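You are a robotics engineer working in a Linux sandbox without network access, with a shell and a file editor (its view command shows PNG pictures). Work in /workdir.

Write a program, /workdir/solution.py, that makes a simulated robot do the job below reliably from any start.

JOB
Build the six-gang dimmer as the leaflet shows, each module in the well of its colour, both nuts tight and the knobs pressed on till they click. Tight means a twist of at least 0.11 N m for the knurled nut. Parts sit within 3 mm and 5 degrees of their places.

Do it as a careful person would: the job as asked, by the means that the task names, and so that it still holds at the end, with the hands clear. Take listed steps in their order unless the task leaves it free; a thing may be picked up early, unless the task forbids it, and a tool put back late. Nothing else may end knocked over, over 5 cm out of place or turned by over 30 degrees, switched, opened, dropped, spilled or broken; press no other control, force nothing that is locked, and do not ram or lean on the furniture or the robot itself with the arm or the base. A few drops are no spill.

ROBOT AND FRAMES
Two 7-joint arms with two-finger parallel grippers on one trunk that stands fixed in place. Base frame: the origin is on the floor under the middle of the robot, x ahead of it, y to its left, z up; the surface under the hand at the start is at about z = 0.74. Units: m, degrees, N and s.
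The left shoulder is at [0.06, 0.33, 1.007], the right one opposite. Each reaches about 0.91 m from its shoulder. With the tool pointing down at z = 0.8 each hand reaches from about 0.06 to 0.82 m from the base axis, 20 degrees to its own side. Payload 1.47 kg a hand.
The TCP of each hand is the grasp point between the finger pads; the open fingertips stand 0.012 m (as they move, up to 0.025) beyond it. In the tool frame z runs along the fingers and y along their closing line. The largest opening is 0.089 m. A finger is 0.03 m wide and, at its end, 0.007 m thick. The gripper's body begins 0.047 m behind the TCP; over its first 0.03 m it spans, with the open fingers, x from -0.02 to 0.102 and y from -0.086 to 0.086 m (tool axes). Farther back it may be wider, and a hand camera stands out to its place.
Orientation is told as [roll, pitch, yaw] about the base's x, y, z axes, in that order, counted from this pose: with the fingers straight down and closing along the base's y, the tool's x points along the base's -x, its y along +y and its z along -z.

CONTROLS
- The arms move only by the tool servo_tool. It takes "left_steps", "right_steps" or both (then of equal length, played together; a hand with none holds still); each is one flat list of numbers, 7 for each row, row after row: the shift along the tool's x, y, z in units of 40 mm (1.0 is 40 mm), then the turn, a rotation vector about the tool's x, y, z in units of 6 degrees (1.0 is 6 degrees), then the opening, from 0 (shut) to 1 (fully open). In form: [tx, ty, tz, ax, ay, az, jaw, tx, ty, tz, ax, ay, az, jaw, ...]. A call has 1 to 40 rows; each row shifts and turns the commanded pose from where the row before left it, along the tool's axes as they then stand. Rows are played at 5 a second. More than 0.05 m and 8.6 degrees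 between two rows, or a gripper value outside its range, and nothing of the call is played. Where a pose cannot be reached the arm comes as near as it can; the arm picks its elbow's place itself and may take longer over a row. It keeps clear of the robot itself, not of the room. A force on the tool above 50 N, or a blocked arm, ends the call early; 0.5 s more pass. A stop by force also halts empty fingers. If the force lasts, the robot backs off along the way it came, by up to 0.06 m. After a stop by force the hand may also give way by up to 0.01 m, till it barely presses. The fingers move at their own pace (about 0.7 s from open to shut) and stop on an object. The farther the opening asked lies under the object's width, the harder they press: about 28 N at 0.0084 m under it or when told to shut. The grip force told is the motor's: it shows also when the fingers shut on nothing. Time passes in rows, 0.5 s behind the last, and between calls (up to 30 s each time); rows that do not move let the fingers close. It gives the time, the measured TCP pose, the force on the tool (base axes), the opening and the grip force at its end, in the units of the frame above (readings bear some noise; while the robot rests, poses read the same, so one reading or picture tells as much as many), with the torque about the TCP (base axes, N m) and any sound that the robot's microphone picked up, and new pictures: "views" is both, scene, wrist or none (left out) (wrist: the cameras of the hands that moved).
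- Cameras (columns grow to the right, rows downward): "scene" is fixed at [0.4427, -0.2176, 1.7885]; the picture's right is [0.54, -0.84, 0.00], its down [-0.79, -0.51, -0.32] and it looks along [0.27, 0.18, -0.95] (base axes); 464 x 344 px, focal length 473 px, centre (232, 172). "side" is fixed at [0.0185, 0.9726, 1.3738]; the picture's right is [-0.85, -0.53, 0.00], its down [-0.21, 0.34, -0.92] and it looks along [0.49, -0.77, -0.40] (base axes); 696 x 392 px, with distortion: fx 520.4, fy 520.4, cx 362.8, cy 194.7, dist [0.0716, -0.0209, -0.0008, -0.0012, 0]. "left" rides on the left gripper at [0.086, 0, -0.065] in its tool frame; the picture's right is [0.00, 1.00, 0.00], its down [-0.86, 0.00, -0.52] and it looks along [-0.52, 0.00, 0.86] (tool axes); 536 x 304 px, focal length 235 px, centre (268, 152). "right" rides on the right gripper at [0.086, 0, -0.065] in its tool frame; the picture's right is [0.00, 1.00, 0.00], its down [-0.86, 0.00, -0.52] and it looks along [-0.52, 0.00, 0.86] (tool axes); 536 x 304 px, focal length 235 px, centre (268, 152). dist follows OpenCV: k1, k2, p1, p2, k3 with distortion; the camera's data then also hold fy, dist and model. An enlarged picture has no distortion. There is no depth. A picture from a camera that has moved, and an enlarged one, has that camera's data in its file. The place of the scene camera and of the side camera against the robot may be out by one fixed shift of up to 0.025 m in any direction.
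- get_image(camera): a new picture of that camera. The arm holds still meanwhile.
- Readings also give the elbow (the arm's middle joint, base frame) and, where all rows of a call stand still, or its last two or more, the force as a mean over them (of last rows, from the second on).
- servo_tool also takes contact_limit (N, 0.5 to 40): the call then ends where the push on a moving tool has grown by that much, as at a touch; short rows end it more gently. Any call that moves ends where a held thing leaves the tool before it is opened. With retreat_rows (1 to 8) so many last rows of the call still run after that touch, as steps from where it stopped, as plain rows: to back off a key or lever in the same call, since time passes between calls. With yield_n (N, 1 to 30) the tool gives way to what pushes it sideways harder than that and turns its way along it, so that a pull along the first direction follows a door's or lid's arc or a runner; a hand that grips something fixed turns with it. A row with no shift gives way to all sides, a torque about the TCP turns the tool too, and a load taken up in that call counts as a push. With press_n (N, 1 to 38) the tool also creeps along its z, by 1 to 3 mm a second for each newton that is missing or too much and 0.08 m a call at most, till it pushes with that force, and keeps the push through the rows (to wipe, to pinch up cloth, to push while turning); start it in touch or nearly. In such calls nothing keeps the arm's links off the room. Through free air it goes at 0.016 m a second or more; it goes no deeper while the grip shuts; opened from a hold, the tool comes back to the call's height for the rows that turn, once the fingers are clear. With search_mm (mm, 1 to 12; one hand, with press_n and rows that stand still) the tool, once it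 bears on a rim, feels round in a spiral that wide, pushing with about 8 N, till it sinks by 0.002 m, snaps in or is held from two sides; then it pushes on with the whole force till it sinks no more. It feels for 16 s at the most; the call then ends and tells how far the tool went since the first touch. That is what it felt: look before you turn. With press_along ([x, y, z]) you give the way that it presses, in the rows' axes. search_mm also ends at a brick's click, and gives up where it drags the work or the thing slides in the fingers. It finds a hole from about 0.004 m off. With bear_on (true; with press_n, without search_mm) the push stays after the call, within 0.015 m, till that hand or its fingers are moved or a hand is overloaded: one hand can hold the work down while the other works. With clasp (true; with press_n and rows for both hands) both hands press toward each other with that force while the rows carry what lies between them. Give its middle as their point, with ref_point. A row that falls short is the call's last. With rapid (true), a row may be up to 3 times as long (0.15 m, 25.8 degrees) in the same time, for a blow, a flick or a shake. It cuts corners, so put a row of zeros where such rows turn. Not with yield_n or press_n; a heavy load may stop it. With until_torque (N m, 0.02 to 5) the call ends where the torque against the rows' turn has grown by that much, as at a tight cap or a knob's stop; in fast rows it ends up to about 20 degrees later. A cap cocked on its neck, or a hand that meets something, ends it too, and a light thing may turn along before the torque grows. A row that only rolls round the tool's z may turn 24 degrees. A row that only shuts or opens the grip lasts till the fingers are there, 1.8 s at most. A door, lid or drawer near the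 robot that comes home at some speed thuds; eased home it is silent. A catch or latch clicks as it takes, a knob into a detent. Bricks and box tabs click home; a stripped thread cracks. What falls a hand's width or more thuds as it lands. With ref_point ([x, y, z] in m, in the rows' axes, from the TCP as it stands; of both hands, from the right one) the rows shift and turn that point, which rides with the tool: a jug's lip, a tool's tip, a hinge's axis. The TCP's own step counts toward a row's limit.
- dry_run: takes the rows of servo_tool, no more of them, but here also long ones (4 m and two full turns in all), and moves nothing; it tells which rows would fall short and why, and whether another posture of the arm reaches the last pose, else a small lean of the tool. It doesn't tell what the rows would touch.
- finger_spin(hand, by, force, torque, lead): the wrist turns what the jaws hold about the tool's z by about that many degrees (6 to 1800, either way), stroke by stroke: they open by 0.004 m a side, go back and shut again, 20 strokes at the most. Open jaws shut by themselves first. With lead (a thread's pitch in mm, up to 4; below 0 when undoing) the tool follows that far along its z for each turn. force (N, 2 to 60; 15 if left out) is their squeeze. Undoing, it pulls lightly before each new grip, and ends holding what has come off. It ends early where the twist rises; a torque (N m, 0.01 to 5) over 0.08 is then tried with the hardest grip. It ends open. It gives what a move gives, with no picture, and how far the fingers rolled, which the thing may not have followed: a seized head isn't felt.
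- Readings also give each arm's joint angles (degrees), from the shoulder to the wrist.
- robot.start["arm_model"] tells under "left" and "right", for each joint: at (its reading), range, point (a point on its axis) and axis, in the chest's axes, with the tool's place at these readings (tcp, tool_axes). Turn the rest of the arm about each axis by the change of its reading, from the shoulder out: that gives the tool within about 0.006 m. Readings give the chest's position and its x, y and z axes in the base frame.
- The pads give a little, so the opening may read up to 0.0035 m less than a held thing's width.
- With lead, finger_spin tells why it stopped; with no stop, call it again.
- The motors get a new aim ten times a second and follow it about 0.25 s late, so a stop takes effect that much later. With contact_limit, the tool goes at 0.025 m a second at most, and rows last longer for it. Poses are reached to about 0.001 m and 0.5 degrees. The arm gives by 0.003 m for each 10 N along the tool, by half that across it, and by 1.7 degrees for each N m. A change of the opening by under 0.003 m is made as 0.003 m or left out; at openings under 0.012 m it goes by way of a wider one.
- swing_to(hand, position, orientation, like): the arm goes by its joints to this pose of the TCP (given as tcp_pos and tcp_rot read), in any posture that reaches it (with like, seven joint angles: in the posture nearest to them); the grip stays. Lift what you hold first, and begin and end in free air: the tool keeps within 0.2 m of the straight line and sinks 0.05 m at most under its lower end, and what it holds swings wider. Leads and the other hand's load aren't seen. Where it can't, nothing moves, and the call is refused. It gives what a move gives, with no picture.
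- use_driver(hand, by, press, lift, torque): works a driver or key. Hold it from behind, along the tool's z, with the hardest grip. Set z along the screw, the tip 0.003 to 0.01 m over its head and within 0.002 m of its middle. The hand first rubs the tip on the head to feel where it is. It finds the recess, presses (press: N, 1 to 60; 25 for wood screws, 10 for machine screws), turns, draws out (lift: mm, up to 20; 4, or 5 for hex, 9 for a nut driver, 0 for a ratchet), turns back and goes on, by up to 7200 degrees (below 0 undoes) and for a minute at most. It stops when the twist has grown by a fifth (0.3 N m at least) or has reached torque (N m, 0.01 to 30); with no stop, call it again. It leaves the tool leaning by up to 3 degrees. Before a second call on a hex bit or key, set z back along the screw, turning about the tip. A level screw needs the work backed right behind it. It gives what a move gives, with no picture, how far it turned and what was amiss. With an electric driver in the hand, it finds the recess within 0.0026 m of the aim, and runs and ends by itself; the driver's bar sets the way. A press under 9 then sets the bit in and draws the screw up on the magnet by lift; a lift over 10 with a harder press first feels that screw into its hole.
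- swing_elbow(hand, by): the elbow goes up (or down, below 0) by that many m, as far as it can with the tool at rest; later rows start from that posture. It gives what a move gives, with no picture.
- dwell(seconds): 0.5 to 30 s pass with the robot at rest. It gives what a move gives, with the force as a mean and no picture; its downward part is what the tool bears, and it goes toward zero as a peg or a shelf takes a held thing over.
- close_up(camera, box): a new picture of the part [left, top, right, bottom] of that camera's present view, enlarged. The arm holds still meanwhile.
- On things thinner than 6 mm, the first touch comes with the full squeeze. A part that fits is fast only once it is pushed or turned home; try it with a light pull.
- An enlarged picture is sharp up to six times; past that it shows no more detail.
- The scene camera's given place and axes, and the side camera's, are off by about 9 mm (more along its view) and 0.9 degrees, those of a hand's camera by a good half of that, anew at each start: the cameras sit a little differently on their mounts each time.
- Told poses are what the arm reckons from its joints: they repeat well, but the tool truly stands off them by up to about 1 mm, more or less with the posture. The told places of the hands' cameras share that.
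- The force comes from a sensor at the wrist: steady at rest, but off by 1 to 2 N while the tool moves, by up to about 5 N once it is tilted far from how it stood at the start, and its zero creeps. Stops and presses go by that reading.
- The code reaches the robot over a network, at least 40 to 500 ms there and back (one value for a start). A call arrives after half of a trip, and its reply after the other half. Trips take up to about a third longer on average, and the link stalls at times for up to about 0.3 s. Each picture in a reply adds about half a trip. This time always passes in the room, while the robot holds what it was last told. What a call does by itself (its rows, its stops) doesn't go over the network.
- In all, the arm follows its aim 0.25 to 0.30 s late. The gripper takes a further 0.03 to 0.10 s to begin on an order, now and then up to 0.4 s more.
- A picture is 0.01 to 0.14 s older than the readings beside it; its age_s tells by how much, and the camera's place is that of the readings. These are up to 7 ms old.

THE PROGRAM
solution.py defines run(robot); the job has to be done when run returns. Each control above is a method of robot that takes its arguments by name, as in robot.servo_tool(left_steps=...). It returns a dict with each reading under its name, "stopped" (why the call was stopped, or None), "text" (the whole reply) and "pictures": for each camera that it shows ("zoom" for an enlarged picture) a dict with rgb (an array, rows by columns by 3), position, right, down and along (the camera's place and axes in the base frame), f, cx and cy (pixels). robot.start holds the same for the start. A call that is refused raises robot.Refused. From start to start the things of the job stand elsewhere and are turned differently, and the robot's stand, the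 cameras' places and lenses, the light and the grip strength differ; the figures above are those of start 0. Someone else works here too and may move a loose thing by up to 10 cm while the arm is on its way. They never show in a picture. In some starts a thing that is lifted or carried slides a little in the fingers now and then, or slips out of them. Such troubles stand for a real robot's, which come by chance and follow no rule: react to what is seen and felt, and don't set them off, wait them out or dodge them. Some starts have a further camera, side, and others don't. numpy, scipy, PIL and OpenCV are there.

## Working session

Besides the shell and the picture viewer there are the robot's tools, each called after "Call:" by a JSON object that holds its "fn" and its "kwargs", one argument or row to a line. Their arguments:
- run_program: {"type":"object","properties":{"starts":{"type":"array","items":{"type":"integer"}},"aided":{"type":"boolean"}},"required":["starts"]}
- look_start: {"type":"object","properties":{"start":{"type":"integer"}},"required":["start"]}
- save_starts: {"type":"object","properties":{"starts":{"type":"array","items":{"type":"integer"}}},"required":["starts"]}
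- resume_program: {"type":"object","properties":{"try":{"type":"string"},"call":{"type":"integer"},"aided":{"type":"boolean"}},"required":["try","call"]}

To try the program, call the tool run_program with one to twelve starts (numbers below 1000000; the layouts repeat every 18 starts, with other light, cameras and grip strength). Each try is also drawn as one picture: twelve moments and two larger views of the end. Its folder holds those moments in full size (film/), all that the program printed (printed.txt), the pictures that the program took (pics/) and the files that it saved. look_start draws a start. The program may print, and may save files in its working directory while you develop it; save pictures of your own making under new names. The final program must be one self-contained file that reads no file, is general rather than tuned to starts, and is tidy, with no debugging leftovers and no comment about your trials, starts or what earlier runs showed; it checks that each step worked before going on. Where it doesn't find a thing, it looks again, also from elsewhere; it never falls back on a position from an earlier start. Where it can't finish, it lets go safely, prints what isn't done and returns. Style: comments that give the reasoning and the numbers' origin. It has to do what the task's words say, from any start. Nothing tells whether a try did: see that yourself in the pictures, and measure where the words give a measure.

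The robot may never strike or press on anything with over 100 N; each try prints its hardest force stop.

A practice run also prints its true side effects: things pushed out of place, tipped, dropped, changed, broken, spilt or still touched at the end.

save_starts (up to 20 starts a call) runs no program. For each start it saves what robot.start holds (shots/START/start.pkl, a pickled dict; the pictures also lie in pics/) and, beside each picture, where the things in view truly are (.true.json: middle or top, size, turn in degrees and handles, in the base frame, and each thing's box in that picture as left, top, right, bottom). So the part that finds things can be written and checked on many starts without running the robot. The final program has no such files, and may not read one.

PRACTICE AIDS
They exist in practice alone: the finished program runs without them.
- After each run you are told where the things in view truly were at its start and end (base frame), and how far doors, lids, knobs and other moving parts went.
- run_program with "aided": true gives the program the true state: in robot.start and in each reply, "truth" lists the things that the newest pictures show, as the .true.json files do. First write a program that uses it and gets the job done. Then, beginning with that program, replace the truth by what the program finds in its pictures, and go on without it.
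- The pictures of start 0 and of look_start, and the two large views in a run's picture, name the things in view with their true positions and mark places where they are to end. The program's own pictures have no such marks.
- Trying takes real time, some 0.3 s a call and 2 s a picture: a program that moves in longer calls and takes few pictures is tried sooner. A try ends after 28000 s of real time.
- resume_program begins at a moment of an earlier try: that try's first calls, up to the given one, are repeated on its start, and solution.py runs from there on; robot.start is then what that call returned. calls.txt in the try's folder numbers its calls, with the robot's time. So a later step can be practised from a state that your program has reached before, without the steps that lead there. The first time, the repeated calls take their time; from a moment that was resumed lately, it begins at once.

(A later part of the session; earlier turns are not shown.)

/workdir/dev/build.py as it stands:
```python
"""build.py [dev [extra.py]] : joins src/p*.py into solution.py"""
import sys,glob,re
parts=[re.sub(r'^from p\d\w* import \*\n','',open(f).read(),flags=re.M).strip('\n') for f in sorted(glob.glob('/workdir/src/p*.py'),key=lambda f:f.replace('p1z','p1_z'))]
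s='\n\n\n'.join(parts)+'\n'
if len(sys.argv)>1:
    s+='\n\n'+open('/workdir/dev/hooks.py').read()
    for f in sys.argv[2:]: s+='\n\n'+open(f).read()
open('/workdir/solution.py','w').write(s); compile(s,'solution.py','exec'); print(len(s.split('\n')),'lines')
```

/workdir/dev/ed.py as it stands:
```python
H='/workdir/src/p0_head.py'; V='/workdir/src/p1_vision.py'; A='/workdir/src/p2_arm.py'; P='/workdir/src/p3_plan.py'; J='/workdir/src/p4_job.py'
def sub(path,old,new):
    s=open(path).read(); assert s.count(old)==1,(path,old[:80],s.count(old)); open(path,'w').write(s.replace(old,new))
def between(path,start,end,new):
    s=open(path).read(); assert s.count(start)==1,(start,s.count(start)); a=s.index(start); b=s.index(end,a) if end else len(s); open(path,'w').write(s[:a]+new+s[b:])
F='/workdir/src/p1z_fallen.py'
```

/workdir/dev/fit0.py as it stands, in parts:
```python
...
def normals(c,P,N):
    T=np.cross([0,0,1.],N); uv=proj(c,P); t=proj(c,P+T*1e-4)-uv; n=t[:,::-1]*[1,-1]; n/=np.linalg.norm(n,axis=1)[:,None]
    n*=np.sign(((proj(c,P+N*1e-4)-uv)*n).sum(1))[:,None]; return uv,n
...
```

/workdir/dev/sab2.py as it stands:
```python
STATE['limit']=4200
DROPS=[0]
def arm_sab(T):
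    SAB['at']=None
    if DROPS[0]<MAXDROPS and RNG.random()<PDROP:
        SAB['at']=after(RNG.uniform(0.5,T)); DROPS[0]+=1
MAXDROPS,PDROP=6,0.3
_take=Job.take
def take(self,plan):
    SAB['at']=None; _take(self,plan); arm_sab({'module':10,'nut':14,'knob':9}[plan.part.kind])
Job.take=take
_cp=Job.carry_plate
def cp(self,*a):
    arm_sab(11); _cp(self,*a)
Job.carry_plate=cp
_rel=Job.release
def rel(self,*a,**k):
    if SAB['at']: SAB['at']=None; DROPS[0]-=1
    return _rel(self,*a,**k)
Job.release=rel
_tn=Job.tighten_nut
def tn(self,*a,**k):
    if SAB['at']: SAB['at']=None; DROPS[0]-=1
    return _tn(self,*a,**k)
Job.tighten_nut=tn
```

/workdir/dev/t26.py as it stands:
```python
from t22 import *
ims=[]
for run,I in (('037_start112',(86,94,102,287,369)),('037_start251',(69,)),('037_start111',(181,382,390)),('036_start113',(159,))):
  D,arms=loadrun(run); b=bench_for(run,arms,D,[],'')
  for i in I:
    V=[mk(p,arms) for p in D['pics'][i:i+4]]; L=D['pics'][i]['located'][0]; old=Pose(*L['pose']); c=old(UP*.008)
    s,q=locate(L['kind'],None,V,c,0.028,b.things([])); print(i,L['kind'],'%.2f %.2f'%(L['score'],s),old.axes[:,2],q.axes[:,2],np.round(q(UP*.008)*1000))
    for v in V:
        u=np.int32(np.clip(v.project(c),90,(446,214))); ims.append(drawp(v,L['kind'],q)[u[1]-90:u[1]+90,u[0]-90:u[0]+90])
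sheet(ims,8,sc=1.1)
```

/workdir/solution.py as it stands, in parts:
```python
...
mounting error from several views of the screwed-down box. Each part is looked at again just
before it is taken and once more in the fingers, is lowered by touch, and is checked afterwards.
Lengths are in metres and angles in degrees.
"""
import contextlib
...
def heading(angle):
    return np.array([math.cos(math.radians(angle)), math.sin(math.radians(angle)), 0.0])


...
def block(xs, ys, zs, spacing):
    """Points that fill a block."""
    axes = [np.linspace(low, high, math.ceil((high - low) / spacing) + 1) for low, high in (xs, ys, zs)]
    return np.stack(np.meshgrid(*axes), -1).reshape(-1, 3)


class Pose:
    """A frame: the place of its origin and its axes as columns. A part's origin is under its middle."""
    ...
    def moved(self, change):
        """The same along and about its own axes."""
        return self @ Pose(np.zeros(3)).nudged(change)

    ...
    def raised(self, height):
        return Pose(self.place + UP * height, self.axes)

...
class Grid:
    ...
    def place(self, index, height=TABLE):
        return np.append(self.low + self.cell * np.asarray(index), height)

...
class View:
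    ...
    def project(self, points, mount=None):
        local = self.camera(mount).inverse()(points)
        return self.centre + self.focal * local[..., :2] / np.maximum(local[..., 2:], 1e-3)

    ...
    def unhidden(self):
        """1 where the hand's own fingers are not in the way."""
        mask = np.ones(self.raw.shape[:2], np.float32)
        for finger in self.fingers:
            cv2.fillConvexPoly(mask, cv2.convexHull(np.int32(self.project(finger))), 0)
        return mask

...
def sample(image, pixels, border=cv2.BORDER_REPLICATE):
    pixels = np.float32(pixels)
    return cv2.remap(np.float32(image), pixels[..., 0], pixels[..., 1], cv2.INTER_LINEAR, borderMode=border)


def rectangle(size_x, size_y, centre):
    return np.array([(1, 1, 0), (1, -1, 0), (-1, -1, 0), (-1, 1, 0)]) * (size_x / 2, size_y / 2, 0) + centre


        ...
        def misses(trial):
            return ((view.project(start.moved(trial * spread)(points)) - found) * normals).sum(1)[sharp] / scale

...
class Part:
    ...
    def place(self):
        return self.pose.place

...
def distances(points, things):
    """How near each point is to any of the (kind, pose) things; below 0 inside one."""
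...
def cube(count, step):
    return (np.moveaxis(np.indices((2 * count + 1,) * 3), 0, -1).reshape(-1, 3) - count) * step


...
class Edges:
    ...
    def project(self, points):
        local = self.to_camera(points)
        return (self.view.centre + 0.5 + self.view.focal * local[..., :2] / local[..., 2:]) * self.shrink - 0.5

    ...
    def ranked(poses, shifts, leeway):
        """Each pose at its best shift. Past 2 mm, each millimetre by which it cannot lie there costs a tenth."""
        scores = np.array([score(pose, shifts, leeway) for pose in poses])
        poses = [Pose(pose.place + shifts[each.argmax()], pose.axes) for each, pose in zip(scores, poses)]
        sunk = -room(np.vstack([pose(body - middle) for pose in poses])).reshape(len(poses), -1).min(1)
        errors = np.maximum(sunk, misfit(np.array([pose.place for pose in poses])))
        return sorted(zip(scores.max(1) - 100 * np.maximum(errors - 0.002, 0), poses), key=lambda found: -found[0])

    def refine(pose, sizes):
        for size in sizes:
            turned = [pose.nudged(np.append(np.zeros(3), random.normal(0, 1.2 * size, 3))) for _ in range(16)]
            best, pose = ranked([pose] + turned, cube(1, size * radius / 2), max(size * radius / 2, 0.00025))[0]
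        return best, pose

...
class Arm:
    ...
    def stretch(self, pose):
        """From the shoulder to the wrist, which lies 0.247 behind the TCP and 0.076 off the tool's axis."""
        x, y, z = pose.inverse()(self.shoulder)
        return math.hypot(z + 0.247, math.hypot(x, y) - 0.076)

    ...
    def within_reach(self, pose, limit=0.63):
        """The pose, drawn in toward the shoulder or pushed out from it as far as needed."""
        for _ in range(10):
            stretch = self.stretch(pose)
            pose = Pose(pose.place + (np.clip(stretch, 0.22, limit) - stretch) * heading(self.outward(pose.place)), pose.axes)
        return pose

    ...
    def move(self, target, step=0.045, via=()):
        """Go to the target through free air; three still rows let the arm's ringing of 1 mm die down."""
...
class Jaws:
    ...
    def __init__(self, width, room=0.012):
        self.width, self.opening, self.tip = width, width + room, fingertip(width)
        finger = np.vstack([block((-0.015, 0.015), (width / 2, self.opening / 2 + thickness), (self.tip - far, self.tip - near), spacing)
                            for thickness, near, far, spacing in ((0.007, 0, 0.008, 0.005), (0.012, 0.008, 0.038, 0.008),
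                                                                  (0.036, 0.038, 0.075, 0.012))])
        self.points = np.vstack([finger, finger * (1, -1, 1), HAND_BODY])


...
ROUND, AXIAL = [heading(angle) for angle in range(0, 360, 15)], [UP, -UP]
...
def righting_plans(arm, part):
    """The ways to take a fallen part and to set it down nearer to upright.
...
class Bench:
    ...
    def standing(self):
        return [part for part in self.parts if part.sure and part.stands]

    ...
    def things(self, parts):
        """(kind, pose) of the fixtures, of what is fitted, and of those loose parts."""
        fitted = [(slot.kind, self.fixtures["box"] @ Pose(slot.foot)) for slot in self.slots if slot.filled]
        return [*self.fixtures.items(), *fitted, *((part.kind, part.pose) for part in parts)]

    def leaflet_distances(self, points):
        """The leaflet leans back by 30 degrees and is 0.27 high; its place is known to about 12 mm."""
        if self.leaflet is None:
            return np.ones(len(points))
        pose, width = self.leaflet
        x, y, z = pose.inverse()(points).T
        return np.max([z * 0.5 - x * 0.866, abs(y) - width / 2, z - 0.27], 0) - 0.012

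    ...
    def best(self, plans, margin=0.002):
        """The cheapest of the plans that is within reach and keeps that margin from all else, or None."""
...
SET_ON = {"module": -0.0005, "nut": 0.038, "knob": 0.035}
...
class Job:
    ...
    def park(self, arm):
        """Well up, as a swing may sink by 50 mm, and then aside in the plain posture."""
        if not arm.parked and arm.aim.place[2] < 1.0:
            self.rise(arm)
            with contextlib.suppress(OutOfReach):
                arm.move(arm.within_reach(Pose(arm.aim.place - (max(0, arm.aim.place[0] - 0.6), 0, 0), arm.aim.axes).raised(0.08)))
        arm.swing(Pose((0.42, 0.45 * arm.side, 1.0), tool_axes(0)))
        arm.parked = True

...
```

View /tmp/m.png

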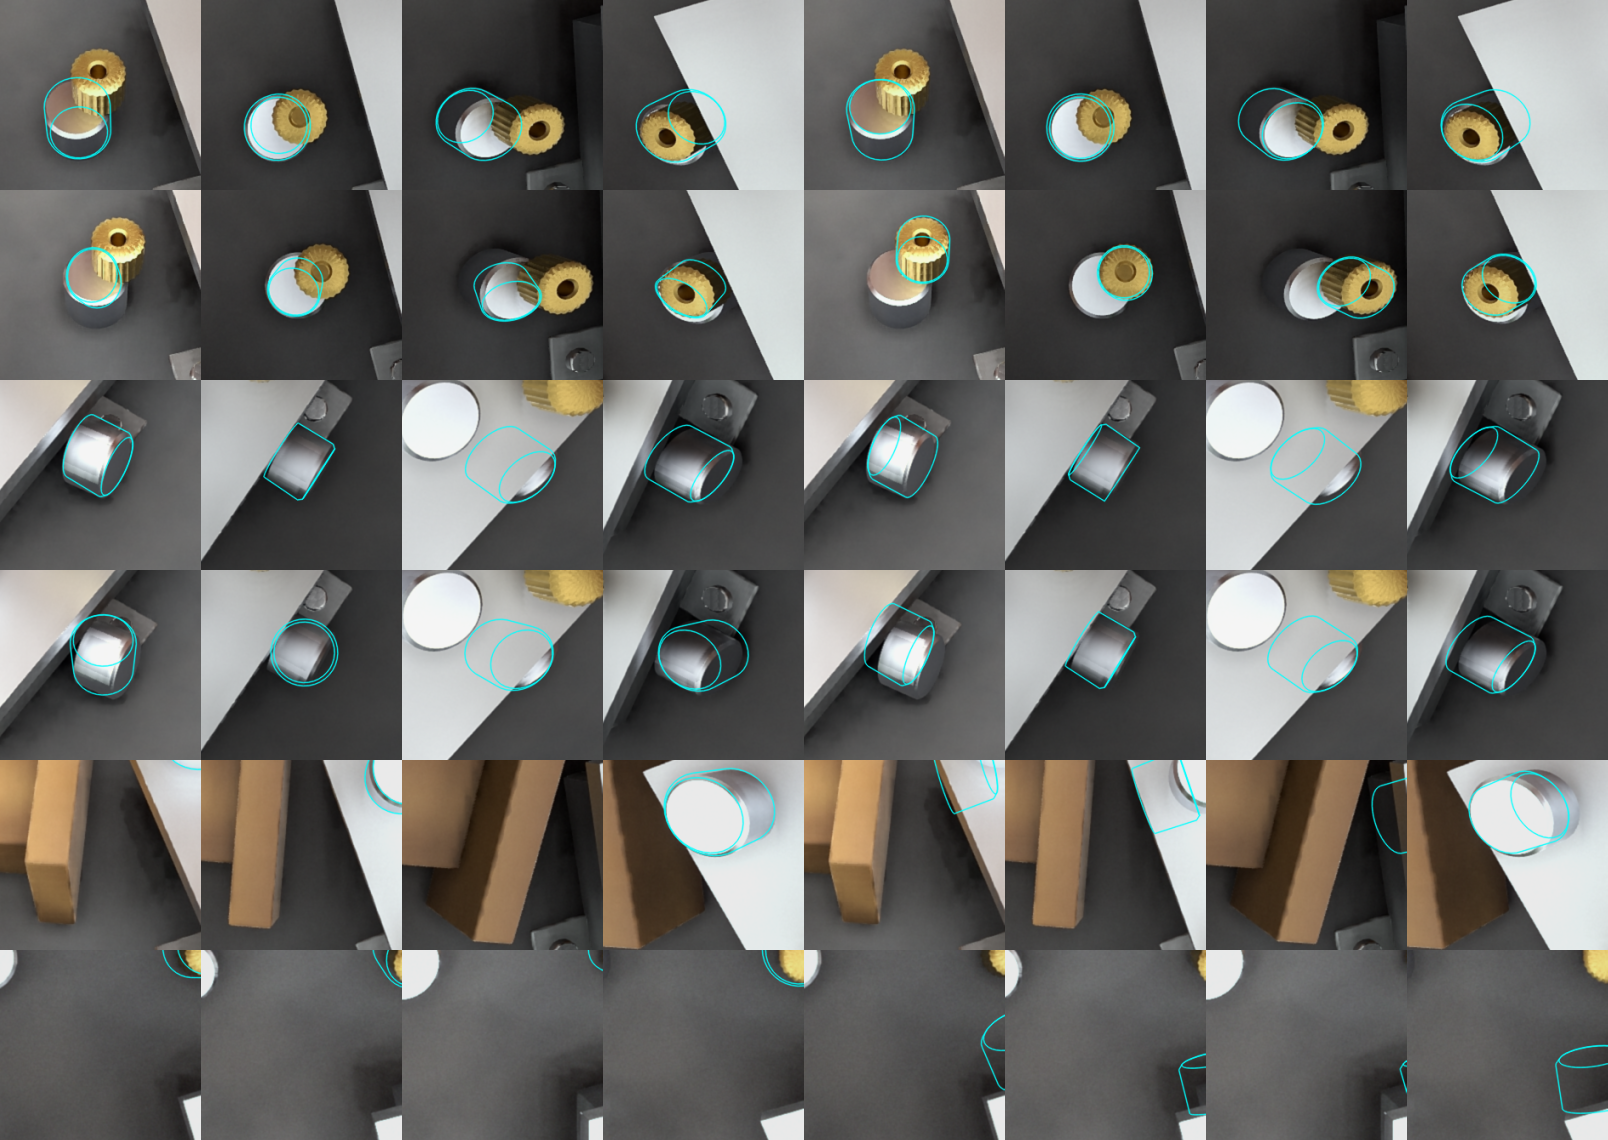

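```bash
cd /workdir; cp -r src src_old_037b; python dev/build.py dev dev/sab.py dev/sab2.py
```

```text
2010 lines
```

Call:
{"fn": "run_program", "kwargs": {
  "starts": [280,283,286,291]
}}

```text
start 280: the program ran to its end; ended at 1697 s after 768 calls; force stops 0; side effects: none; picture: runs/038_start280/film.png
truly, at the start (base frame, m): dimmer module middle [0.725, -0.074, 0.762], turned 95.0 degrees; dimmer module middle [0.856, -0.359, 0.762], turned -133.0 degrees; dimmer module middle [0.793, -0.253, 0.762], turned 136.0 degrees; dimmer module middle [0.598, -0.136, 0.762], turned -169.0 degrees; dimmer module middle [0.614, -0.258, 0.762], turned -41.0 degrees; dimmer module middle [0.471, 0.054, 0.762], turned -151.0 degrees; faceplate middle [0.579, 0.204, 0.775], turned -64.0 degrees; knurled nut middle [0.485, -0.054, 0.747], turned -70.0 degrees; knurled nut middle [0.42, -0.094, 0.747], turned -20.0 degrees; dimmer knob middle [0.51, -0.103, 0.748], turned 148.0 degrees; dimmer knob middle [0.73, -0.286, 0.748], turned -6.0 degrees; dimmer knob middle [0.71, -0.404, 0.748], turned 84.0 degrees; dimmer knob middle [0.661, -0.1, 0.748], turned -91.0 degrees; dimmer knob middle [0.795, 0.056, 0.748], turned -89.0 degrees; dimmer knob middle [0.732, 0.094, 0.748], turned 65.0 degrees; plate rest middle [0.579, 0.204, 0.758], turned -64.0 degrees
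truly, at the end (base frame, m): dimmer module middle [0.64, -0.015, 0.766], turned 90.0 degrees; dimmer module middle [0.64, 0.02, 0.766], turned -90.0 degrees; dimmer module middle [0.64, 0.056, 0.766], turned -90.0 degrees; dimmer module middle [0.58, -0.016, 0.766], turned -90.0 degrees; dimmer module middle [0.58, 0.02, 0.766], turned 90.0 degrees; dimmer module middle [0.58, 0.055, 0.766], turned -90.0 degrees; faceplate middle [0.609, 0.019, 0.773], turned -90.0 degrees; knurled nut middle [0.61, 0.081, 0.783], turned -164.0 degrees; knurled nut middle [0.61, -0.041, 0.783], turned -81.0 degrees; dimmer knob middle [0.64, 0.056, 0.786], turned 104.0 degrees; dimmer knob middle [0.58, 0.055, 0.786], turned 83.0 degrees; dimmer knob middle [0.58, 0.02, 0.786], turned 174.0 degrees; dimmer knob middle [0.58, -0.016, 0.786], turned -76.0 degrees; dimmer knob middle [0.64, 0.02, 0.786], turned -164.0 degrees; dimmer knob middle [0.64, -0.015, 0.786], turned -11.0 degrees; plate rest middle [0.579, 0.204, 0.758], turned -64.0 degrees
250 s: the part slipped out of the fingers (sabotage)
405 s: the part slipped out of the fingers (sabotage)
514 s: the part slipped out of the fingers (sabotage)
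657 s: the part slipped out of the fingers (sabotage)
1273 s: the part slipped out of the fingers (sabotage)
1393 s: the fingers did not find the knob
1560 s: no part that is needed can be taken
The dimmer is built.
t=1697 cpu=167 pics=248

start 283: the program ran to its end; ended at 1994 s after 904 calls; force stops 0; side effects: none; picture: runs/038_start283/film.png
truly, at the start (base frame, m): dimmer module middle [0.68, -0.184, 0.762], turned 147.0 degrees; dimmer module middle [0.573, -0.081, 0.762], turned -152.0 degrees; dimmer module middle [0.819, -0.196, 0.762], turned -123.0 degrees; dimmer module middle [0.61, -0.305, 0.762], turned -115.0 degrees; dimmer module middle [0.738, 0.087, 0.762], turned -25.0 degrees; dimmer module middle [0.435, 0.065, 0.762], turned 165.0 degrees; faceplate middle [0.502, 0.341, 0.775], turned -115.0 degrees; knurled nut middle [0.69, 0.001, 0.747], turned -40.0 degrees; knurled nut middle [0.638, -0.005, 0.747], turned 82.0 degrees; dimmer knob middle [0.719, 0.2, 0.748], turned -59.0 degrees; dimmer knob middle [0.469, -0.104, 0.748], turned -14.0 degrees; dimmer knob middle [0.727, -0.053, 0.748], turned 22.0 degrees; dimmer knob middle [0.516, 0.174, 0.748], turned -14.0 degrees; dimmer knob middle [0.703, 0.357, 0.748], turned -53.0 degrees; dimmer knob middle [0.789, 0.438, 0.748], turned -8.0 degrees; plate rest middle [0.502, 0.341, 0.758], turned -115.0 degrees
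truly, at the end (base frame, m): dimmer module middle [0.58, 0.156, 0.766], turned -90.0 degrees; dimmer module middle [0.58, 0.12, 0.766], turned -90.0 degrees; dimmer module middle [0.64, 0.156, 0.766], turned -90.0 degrees; dimmer module middle [0.58, 0.085, 0.766], turned -90.0 degrees; dimmer module middle [0.64, 0.12, 0.766], turned -90.0 degrees; dimmer module middle [0.64, 0.085, 0.766], turned 90.0 degrees; faceplate middle [0.611, 0.121, 0.773], turned -90.0 degrees; knurled nut middle [0.61, 0.181, 0.783], turned -121.0 degrees; knurled nut middle [0.61, 0.059, 0.783], turned 96.0 degrees; dimmer knob middle [0.64, 0.12, 0.786], turned -149.0 degrees; dimmer knob middle [0.58, 0.085, 0.786], turned -59.0 degrees; dimmer knob middle [0.64, 0.156, 0.786], turned -38.0 degrees; dimmer knob middle [0.58, 0.12, 0.786], turned -86.0 degrees; dimmer knob middle [0.64, 0.085, 0.786], turned -143.0 degrees; dimmer knob middle [0.58, 0.156, 0.786], turned -142.0 degrees; plate rest middle [0.502, 0.341, 0.758], turned -115.0 degrees
261 s: the part slipped out of the fingers (sabotage)
509 s: the part slipped out of the fingers
612 s: the part slipped out of the fingers (sabotage)
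858 s: the part slipped out of the fingers (sabotage)
953 s: the part slipped out of the fingers (sabotage)
1140 s: the part slipped out of the fingers (sabotage)
1854 s: the part slipped out of the fingers (sabotage)
The dimmer is built.
t=1994 cpu=275 pics=306

start 286: the program ran to its end; ended at 1790 s after 832 calls; force stops 0; side effects: none; picture: runs/038_start286/film.png
truly, at the start (base frame, m): dimmer module middle [0.732, -0.16, 0.762], turned -107.0 degrees; dimmer module middle [0.527, -0.574, 0.762], turned -110.0 degrees; dimmer module middle [0.771, -0.316, 0.762], turned -108.0 degrees; dimmer module middle [0.824, -0.259, 0.762], turned -5.0 degrees; dimmer module middle [0.625, -0.398, 0.762], turned -159.0 degrees; dimmer module middle [0.67, -0.283, 0.762], turned 171.0 degrees; faceplate middle [0.668, 0.171, 0.775], turned -115.0 degrees; knurled nut middle [0.62, -0.214, 0.747], turned 97.0 degrees; knurled nut middle [0.631, -0.452, 0.747], turned 109.0 degrees; dimmer knob middle [0.765, -0.059, 0.748], turned 130.0 degrees; dimmer knob middle [0.483, -0.296, 0.748], turned -89.0 degrees; dimmer knob middle [0.723, -0.538, 0.748], turned -59.0 degrees; dimmer knob middle [0.538, -0.197, 0.748], turned -162.0 degrees; dimmer knob middle [0.742, 0.023, 0.748], turned -73.0 degrees; dimmer knob middle [0.462, 0.012, 0.748], turned 91.0 degrees; plate rest middle [0.668, 0.171, 0.758], turned -115.0 degrees
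truly, at the end (base frame, m): dimmer module middle [0.64, -0.115, 0.766], turned -90.0 degrees; dimmer module middle [0.64, -0.079, 0.766], turned 90.0 degrees; dimmer module middle [0.58, -0.115, 0.766], turned -90.0 degrees; dimmer module middle [0.64, -0.044, 0.766], turned 90.0 degrees; dimmer module middle [0.58, -0.08, 0.766], turned -90.0 degrees; dimmer module middle [0.58, -0.044, 0.766], turned -90.0 degrees; faceplate middle [0.61, -0.08, 0.773], turned -90.0 degrees; knurled nut middle [0.61, -0.141, 0.783], turned 130.0 degrees; knurled nut middle [0.61, -0.019, 0.783], turned -140.0 degrees; dimmer knob middle [0.64, -0.079, 0.786], turned -167.0 degrees; dimmer knob middle [0.64, -0.044, 0.786], turned 10.0 degrees; dimmer knob middle [0.58, -0.08, 0.786], turned 52.0 degrees; dimmer knob middle [0.58, -0.115, 0.786], turned -177.0 degrees; dimmer knob middle [0.64, -0.115, 0.786], turned -148.0 degrees; dimmer knob middle [0.58, -0.044, 0.786], turned 136.0 degrees; plate rest middle [0.668, 0.171, 0.758], turned -115.0 degrees
181 s: the part slipped out of the fingers (sabotage)
308 s: the part slipped out of the fingers (sabotage)
738 s: the part slipped out of the fingers (sabotage)
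836 s: the part slipped out of the fingers (sabotage)
1494 s: the part slipped out of the fingers (sabotage)
1678 s: the part slipped out of the fingers (sabotage)
The dimmer is built.
t=1790 cpu=200 pics=280

start 291: the program ran to its end; ended at 2078 s after 785 calls; force stops 0; side effects: none; picture: runs/038_start291/film.png
truly, at the start (base frame, m): dimmer module middle [0.783, 0.056, 0.762], turned 133.0 degrees; dimmer module middle [0.643, -0.078, 0.762], turned -179.0 degrees; dimmer module middle [0.628, -0.413, 0.762], turned -65.0 degrees; dimmer module middle [0.723, 0.076, 0.762], turned -93.0 degrees; dimmer module middle [0.542, -0.26, 0.762], turned -70.0 degrees; dimmer module middle [0.734, -0.238, 0.762], turned -170.0 degrees; faceplate middle [0.608, 0.301, 0.775], turned -79.0 degrees; knurled nut middle [0.741, 0.148, 0.747], turned 45.0 degrees; knurled nut middle [0.695, 0.303, 0.747], turned 91.0 degrees; dimmer knob middle [0.524, -0.108, 0.748], turned 153.0 degrees; dimmer knob middle [0.544, -0.192, 0.748], turned 53.0 degrees; dimmer knob middle [0.743, -0.07, 0.748], turned 128.0 degrees; dimmer knob middle [0.743, 0.231, 0.748], turned 162.0 degrees; dimmer knob middle [0.568, 0.188, 0.748], turned 103.0 degrees; dimmer knob middle [0.652, 0.181, 0.748], turned -31.0 degrees; plate rest middle [0.608, 0.301, 0.758], turned -79.0 degrees
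truly, at the end (base frame, m): dimmer module middle [0.64, 0.034, 0.766], turned 90.0 degrees; dimmer module middle [0.58, 0.07, 0.766], turned -90.0 degrees; dimmer module middle [0.58, 0.034, 0.766], turned -90.0 degrees; dimmer module middle [0.64, 0.105, 0.766], turned -90.0 degrees; dimmer module middle [0.64, 0.07, 0.766], turned 90.0 degrees; dimmer module middle [0.58, 0.105, 0.766], turned -90.0 degrees; faceplate middle [0.61, 0.07, 0.773], turned -89.0 degrees; knurled nut middle [0.61, 0.131, 0.783], turned -46.0 degrees; knurled nut middle [0.61, 0.009, 0.783], turned -26.0 degrees; dimmer knob middle [0.58, 0.034, 0.786], turned 107.0 degrees; dimmer knob middle [0.58, 0.105, 0.786], turned 129.0 degrees; dimmer knob middle [0.58, 0.07, 0.786], turned -156.0 degrees; dimmer knob middle [0.64, 0.034, 0.786], turned 86.0 degrees; dimmer knob middle [0.64, 0.07, 0.786], turned 103.0 degrees; dimmer knob middle [0.64, 0.105, 0.786], turned -30.0 degrees; plate rest middle [0.608, 0.301, 0.758], turned -79.0 degrees
232 s: the part slipped out of the fingers (sabotage)
417 s: the part slipped out of the fingers (sabotage)
632 s: the part slipped out of the fingers (sabotage)
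765 s: the part slipped out of the fingers (sabotage)
1017 s: the part slipped out of the fingers (sabotage)
1158 s: the part slipped out of the fingers (sabotage)
The dimmer is built.
t=2077 cpu=173 pics=252
```

```bash
cd /workdir; grep -E "SETBACK|SABOT|RECOUNT|LOCATE|PLAN " runs/038_start280/log.txt | awk '$1>1250' | cut -c1-230
```

```text
1261.1 fetch/insert SABOTAGE [580.6, -15.6, 813.3]
1261.1 fetch/insert SETBACK the part slipped out of the fingers (sabotage)
1322.2 take_stock RECOUNT 185 [('knob', None)] [('k', 930.0, 390.0), ('k', 960.0, 396.0), ('k', 568.0, 120.0), ('k', 880.0, 338.0), ('k', 500.0, -122.0)]
1339.3 search LOCATE 197 knob None 0.89 [500.3, -120.4, 748.0] tilt 0 near [500.0, -122.0, 748.0] 0.028
1339.3 fetch PLAN right ('knob', None, [732.0, -286.0, 748.0], 0) lean 0>0 w 0.024 0.036 facing -0 cost 0.6 clear 60.3 [35.6, 30.0] 0 cpu 0.1
1348.0 fetch PLAN right ('knob', None, [731.0, -286.8, 748.0], 0) lean 0>0 w 0.024 0.036 facing -0 cost 0.6 clear 59.4 [35.6, 30.0] 0 cpu 0.0
1382.7 fetch PLAN right ('knob', None, [500.3, -120.4, 748.0], 0) lean 0>0 w 0.024 0.036 facing 30 cost 0.6 clear 31.7 [0.0, 30.0] 0 cpu 0.1
1385.7 fetch PLAN right ('knob', None, [500.5, -120.0, 748.0], 0) lean 0>0 w 0.024 0.036 facing 30 cost 0.6 clear 31.5 [0.0, 30.0] 0 cpu 0.0
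1392.9 fetch/take SETBACK the fingers did not find the knob
1406.7 search LOCATE 206 knob None 0.08 [466.8, -94.6, 755.7] tilt 92 near [500.0, -120.0, 748.0] 0.028
1406.7 fetch PLAN right ('knob', None, [710.0, -406.0, 748.0], 0) lean 0>0 w 0.024 0.036 facing -0 cost 0.6 clear 200.6 [0.0, 30.0] 0 cpu 0.1
1415.1 fetch PLAN right ('knob', None, [711.1, -405.0, 748.0], 0) lean 0>0 w 0.024 0.036 facing -0 cost 0.6 clear 199.6 [0.0, 30.0] 0 cpu 0.0
1447.7 fetch PLAN right ('knob', None, [662.0, -100.0, 748.0], 0) lean 0>0 w 0.024 0.036 facing 75 cost 1.1 clear 11.2 [-35.6, 30.0] 0 cpu 0.1
1449.9 fetch PLAN right ('knob', None, [661.6, -99.8, 748.0], 0) lean 0>0 w 0.024 0.036 facing 75 cost 1.1 clear 11.0 [-35.6, 30.0] 0 cpu 0.0
1480.4 fetch PLAN left ('knob', None, [732.0, 92.0, 748.0], 0) lean 10>10 w 0.024 0.036 facing -15 cost 1.6 clear 9.7 [-35.6, -30.0] 180 cpu 0.1
1488.5 fetch PLAN left ('knob', None, [731.8, 93.6, 748.0], 0) lean 10>10 w 0.024 0.036 facing -15 cost 1.1 clear 9.6 [-35.6, -30.0] 180 cpu 0.0
1522.8 fetch PLAN left ('knob', None, [796.0, 54.0, 748.0], 0) lean 20>20 w 0.024 0.036 facing -15 cost 2.4 clear 8.7 [0.0, -30.0] 180 cpu 0.0
1526.1 fetch PLAN left ('knob', None, [795.8, 56.2, 748.0], 0) lean 20>20 w 0.024 0.036 facing -15 cost 2.4 clear 8.8 [0.0, -30.0] 180 cpu 0.0
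1559.7 fetch PLAN none
1559.7 fetch SETBACK no part that is needed can be taken
1616.6 take_stock RECOUNT 225 [('knob', None)] [('k', 930.0, 360.0), ('k', 966.0, 380.0), ('k', 602.0, 124.0), ('k', 432.0, -64.0), ('k', 570.0, 124.0)]
1636.0 search LOCATE 237 knob None 0.25 [583.7, 111.0, 752.0] tilt 46 near [570.0, 124.0, 748.0] 0.028
1651.1 search LOCATE 241 knob None 0.80 [432.6, -62.5, 748.0] tilt 0 near [432.0, -64.0, 748.0] 0.028
1651.1 fetch PLAN left ('knob', None, [432.6, -62.5, 748.0], 0) lean 0>0 w 0.024 0.036 facing -48 cost 0.7 clear 39.3 [35.6, -30.0] 180 cpu 0.0
1658.2 fetch PLAN left ('knob', None, [432.5, -62.8, 748.0], 0) lean 0>0 w 0.024 0.036 facing -45 cost 0.7 clear 39.3 [35.6, -30.0] 180 cpu 0.0
```

```bash
cd /workdir; awk 'length>128 {print FILENAME": "FNR": "$0}' src/p*.py; grep -n -i -E "trial|start [0-9]|earlier|debug|TODO|run [0-9]|sabot" src/p*.py | grep -v "trial \*\|trial)\|trial:\|trial\]"
```

```text
src/p1_vision.py: 198:     return start.moved(values * spread), np.sum(abs(misses(values)) < max(0.0003, 0.6 / scale)) / max(inside.sum(), 0.4 * len(inside))
src/p1_vision.py: 204:     colours = np.vstack([sample(view.raw, view.project(points))[sample(view.unhidden(), view.project(points), cv2.BORDER_CONSTANT) > 0.99]
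src/p1_vision.py: 376:         back = min(np.arange(-15, 15, 0.5), key=lambda yaw: np.mean(cells @ heading(yaw)[:2]) - np.min(cells @ heading(yaw)[:2]))
src/p1z_fallen.py: 64:     "module": [(rings((0.0105, 0.03), (0.0105, 0.0345)), "gold", (-0.35, 1.01)), (rectangle(0.0181, 0.0181, (0, 0, 0.03)), "pale", ABOVE)],
src/p1z_fallen.py: 114:             self.maps[name, leeway] = np.array([np.pad(cv2.GaussianBlur(cv2.dilate(image, disc), (0, 0), max(0.6, radius / 2)), 1)
src/p1z_fallen.py: 122:         direction = np.round(np.arctan2(normals[:, 1], normals[:, 0]) * self.DIRECTIONS / (2 * np.pi)).astype(int) % self.DIRECTIONS
src/p1z_fallen.py: 190:         return [refine(pose, (1.4 * step, step, 0.7 * step)) for _, pose in ranked(poses, cube(2, step * radius), 0.7 * step * radius)[:count]]
src/p3_plan.py: 17:         finger = np.vstack([block((-0.015, 0.015), (width / 2, self.opening / 2 + thickness), (self.tip - far, self.tip - near), spacing)
src/p3_plan.py: 67:     "module": [(0.038, ROUND[6::12], 0.015, (8, 3, -3, -8)), (0.027, ROUND[::12], 0.015, (8, 3, -3, -8)), (0.045, AXIAL, 0.0225, (8, 5))],
src/p3_plan.py: 239:             twins = [seen for seen in self.parts if (seen.kind, seen.colour) == (part.kind, part.colour) and apart(seen.place, part.place) < 0.008]
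src/p3_plan.py: 246:         gaps = np.minimum(distances(places, self.things(self.parts) + [("shade", self.fixtures["plate"])]), self.leaflet_distances(places) + 0.01)
src/p3_plan.py: 278:                     if arm.effort(tool) < math.inf and arm.stretch(tool) > 0.3 and self.clearance(tool(plan.grip.points)) > 0.008:
src/p4_job.py: 61:                 arm.move(arm.within_reach(Pose(arm.aim.place - (max(0, arm.aim.place[0] - 0.6), 0, 0), arm.aim.axes).raised(0.08)))
src/p4_job.py: 157:         bench.slots += [Slot(kind, place + UP * SET_ON[kind]) for kind, places in (("nut", STUDS), ("knob", WELLS)) for place in places]
src/p4_job.py: 430:         plan = self.bench.best((plan for arm in self.arms for plan in righting_plans(arm, part)), 0.002 if sheltered else -0.002)
src/p4_job.py: 502:         near = [part for part in bench.standing() if abs(bench.fixtures["box"].inverse()(part.place)[:2]).max() < PLATE_SIZE / 2 + 0.018]
src/p4_job.py: 570:             except (Setback, ValueError, cv2.error) as setback:      # a picture that shows nothing can also upset the arithmetic
```

```bash
cd /workdir/dev; cat > e14.py <<'E'
from ed import *
sub(H,'''before it is taken and once more in the fingers, is lowered by touch, and is checked afterwards.
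''','''before it is taken and once more in the fingers, is lowered by touch, and is checked afterwards.
A part that slips or is moved is searched for, stood upright again if need be, and fitted anew.
''')
sub(V,'''    return start.moved(values * spread), np.sum(abs(misses(values)) < max(0.0003, 0.6 / scale)) / max(inside.sum(), 0.4 * len(inside))
''','''    hits = np.sum(abs(misses(values)) < max(0.0003, 0.6 / scale))
    return start.moved(values * spread), hits / max(inside.sum(), 0.4 * len(inside))
''')
sub(V,'''    colours = np.vstack([sample(view.raw, view.project(points))[sample(view.unhidden(), view.project(points), cv2.BORDER_CONSTANT) > 0.99]
                         for view in views])
''','''    pixels = [view.project(points) for view in views]
    colours = np.vstack([sample(view.raw, each)[sample(view.unhidden(), each, cv2.BORDER_CONSTANT) > 0.99]
                         for view, each in zip(views, pixels)])
''')
sub(V,'''        back = min(np.arange(-15, 15, 0.5), key=lambda yaw: np.mean(cells @ heading(yaw)[:2]) - np.min(cells @ heading(yaw)[:2]))
''','''        back = min(np.arange(-15, 15, 0.5), key=lambda yaw: np.max((cells.mean(0) - cells) @ heading(yaw)[:2]))
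''')
sub(F,'''(-0.35, 1.01)), (rectangle(0.0181''','''(-0.35, 1.01)),
               (rectangle(0.0181''')
sub(F,'''            self.maps[name, leeway] = np.array([np.pad(cv2.GaussianBlur(cv2.dilate(image, disc), (0, 0), max(0.6, radius / 2)), 1)
                                                for image in self.maps[name]])
''','''            spread = (cv2.GaussianBlur(cv2.dilate(image, disc), (0, 0), max(0.6, radius / 2)) for image in self.maps[name])
            self.maps[name, leeway] = np.array([np.pad(image, 1) for image in spread])
''')
sub(F,'''        direction = np.round(np.arctan2(normals[:, 1], normals[:, 0]) * self.DIRECTIONS / (2 * np.pi)).astype(int) % self.DIRECTIONS
''','''        turns = np.arctan2(normals[:, 1], normals[:, 0]) / (2 * np.pi)
        direction = np.round(turns * self.DIRECTIONS).astype(int) % self.DIRECTIONS
''')
sub(F,'''        return [refine(pose, (1.4 * step, step, 0.7 * step)) for _, pose in ranked(poses, cube(2, step * radius), 0.7 * step * radius)[:count]]
''','''        leading = ranked(poses, cube(2, step * radius), 0.7 * step * radius)[:count]
        return [refine(pose, (1.4 * step, step, 0.7 * step)) for _, pose in leading]
''')
between(P,'''        finger = np.vstack([block((-0.015, 0.015)''','''        self.points = np.vstack([finger''','''        sections = ((0.007, 0, 0.008, 0.005), (0.012, 0.008, 0.038, 0.008), (0.036, 0.038, 0.075, 0.012))
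        finger = np.vstack([block((-0.015, 0.015), (width / 2, self.opening / 2 + thickness),
                                  (self.tip - far, self.tip - near), spacing) for thickness, near, far, spacing in sections])
''')
sub(P,'''(8, 3, -3, -8)), (0.045, AXIAL''','''(8, 3, -3, -8)),
               (0.045, AXIAL''')
sub(P,'''            twins = [seen for seen in self.parts if (seen.kind''','''            twins = [seen for seen in self.parts
                     if (seen.kind''')
sub(P,'''        gaps = np.minimum(distances(places, self.things(self.parts) + [("shade", self.fixtures["plate"])]), self.leaflet_distances(places) + 0.01)
''','''        known = self.things(self.parts) + [("shade", self.fixtures["plate"])]
        gaps = np.minimum(distances(places, known), self.leaflet_distances(places) + 0.01)
''')
sub(P,'''arm.stretch(tool) > 0.3 and self.clearance''','''arm.stretch(tool) > 0.3 \\
                            and self.clearance''')
sub(J,'''            with contextlib.suppress(OutOfReach):
                arm.move(arm.within_reach(Pose(arm.aim.place - (max(0, arm.aim.place[0] - 0.6), 0, 0), arm.aim.axes).raised(0.08)))
''','''            nearer = Pose(arm.aim.place - (max(0, arm.aim.place[0] - 0.6), 0, 0), arm.aim.axes)
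            with contextlib.suppress(OutOfReach):
                arm.move(arm.within_reach(nearer.raised(0.08)))
''')
sub(J,'''UP * SET_ON[kind]) for kind, places in (("nut"''','''UP * SET_ON[kind])
                        for kind, places in (("nut"''')
sub(J,'''        plan = self.bench.best((plan for arm in self.arms for plan in righting_plans(arm, part)), 0.002 if sheltered else -0.002)
''','''        margin = 0.002 if sheltered else -0.002
        plan = self.bench.best((plan for arm in self.arms for plan in righting_plans(arm, part)), margin)
''')
sub(J,'''        near = [part for part in bench.standing() if abs(bench''','''        near = [part for part in bench.standing()
                if abs(bench''')
sub(J,'''      # a picture that shows nothing can also upset the arithmetic''','''      # a blank picture can also upset the arithmetic''')
E
python e14.py && python build.py && awk 'length>128' ../solution.py | wc -l; python t26.py | head -4; tail -45 ../solution.py; grep -n "open(\|pickle\|import " ../solution.py
```

```text
1880 lines
0
86 knob 0.67 0.65 [ 1.   -0.06  0.  ] [-1.    0.02 -0.  ] [419. -35. 752.]
94 knob 0.74 0.67 [ 0.69 -0.72  0.  ] [-0.66  0.76  0.  ] [406. -42. 752.]
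102 knob 0.76 0.73 [ 1.   -0.03 -0.  ] [ 1.   -0.06  0.  ] [393. -42. 752.]
287 knob 0.70 0.66 [-1.   -0.01  0.  ] [-1.  0. -0.] [526.  66. 752.]
            self.learn_bench()
        elif self.in_doubt:
            self.take_stock()
        elif bench.missing() and (self.leads or not all(part.sure for part in bench.parts)):
            self.search()
        elif fallen:
            self.rescue(max(fallen, key=lambda part: part.middle[2]))
        elif self.stage() == "plate":
            self.fit_plate()
        else:
            self.fit_next(self.stage())

    def let_go(self, arm):
        """Lower what the hand still holds till something bears it, open, and lift the hand clear."""
        if arm.holding:
            with contextlib.suppress(Setback):
                arm.touch(arm.aim.raised(TABLE - 0.002 - arm.lowest(arm.aim)), step=0.004)
        with contextlib.suppress(Setback):
            self.release(arm)

    def unfitted(self):
        names = [" ".join(filter(None, (slot.colour, slot.kind))) for slot in self.bench.slots if not slot.done]
        return names + ["faceplate"] * (not self.plate_fitted) if self.bench.slots else ["everything"]

    def build(self):
        # A fallen part takes some ten steps to find and to right; after eight times as many there is no hope.
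        while self.unfitted() and self.idle_steps < 80:
            before = self.unfitted()
            try:
                self.step()
            except (Setback, ValueError, cv2.error) as setback:      # a blank picture can also upset the arithmetic
                print(f"{self.link.readings['time_s']:.0f} s: {setback}")
                for arm in self.arms:
                    if not arm.parked:
                        self.mishap = arm.measured.place
                        self.let_go(arm)
            self.idle_steps = self.idle_steps + 1 if self.unfitted() == before else 0
        for arm in self.arms:
            with contextlib.suppress(Setback):
                self.park(arm)
        print("Not fitted: " + ", ".join(self.unfitted()) if self.unfitted() else "The dimmer is built.")


def run(robot):
    Job(robot).build()
9:import contextlib
10:import itertools
11:import math
12:from collections import Counter
14:import cv2
15:import numpy as np
16:from scipy import ndimage
17:from scipy.optimize import least_squares
18:from scipy.spatial.transform import Rotation
```

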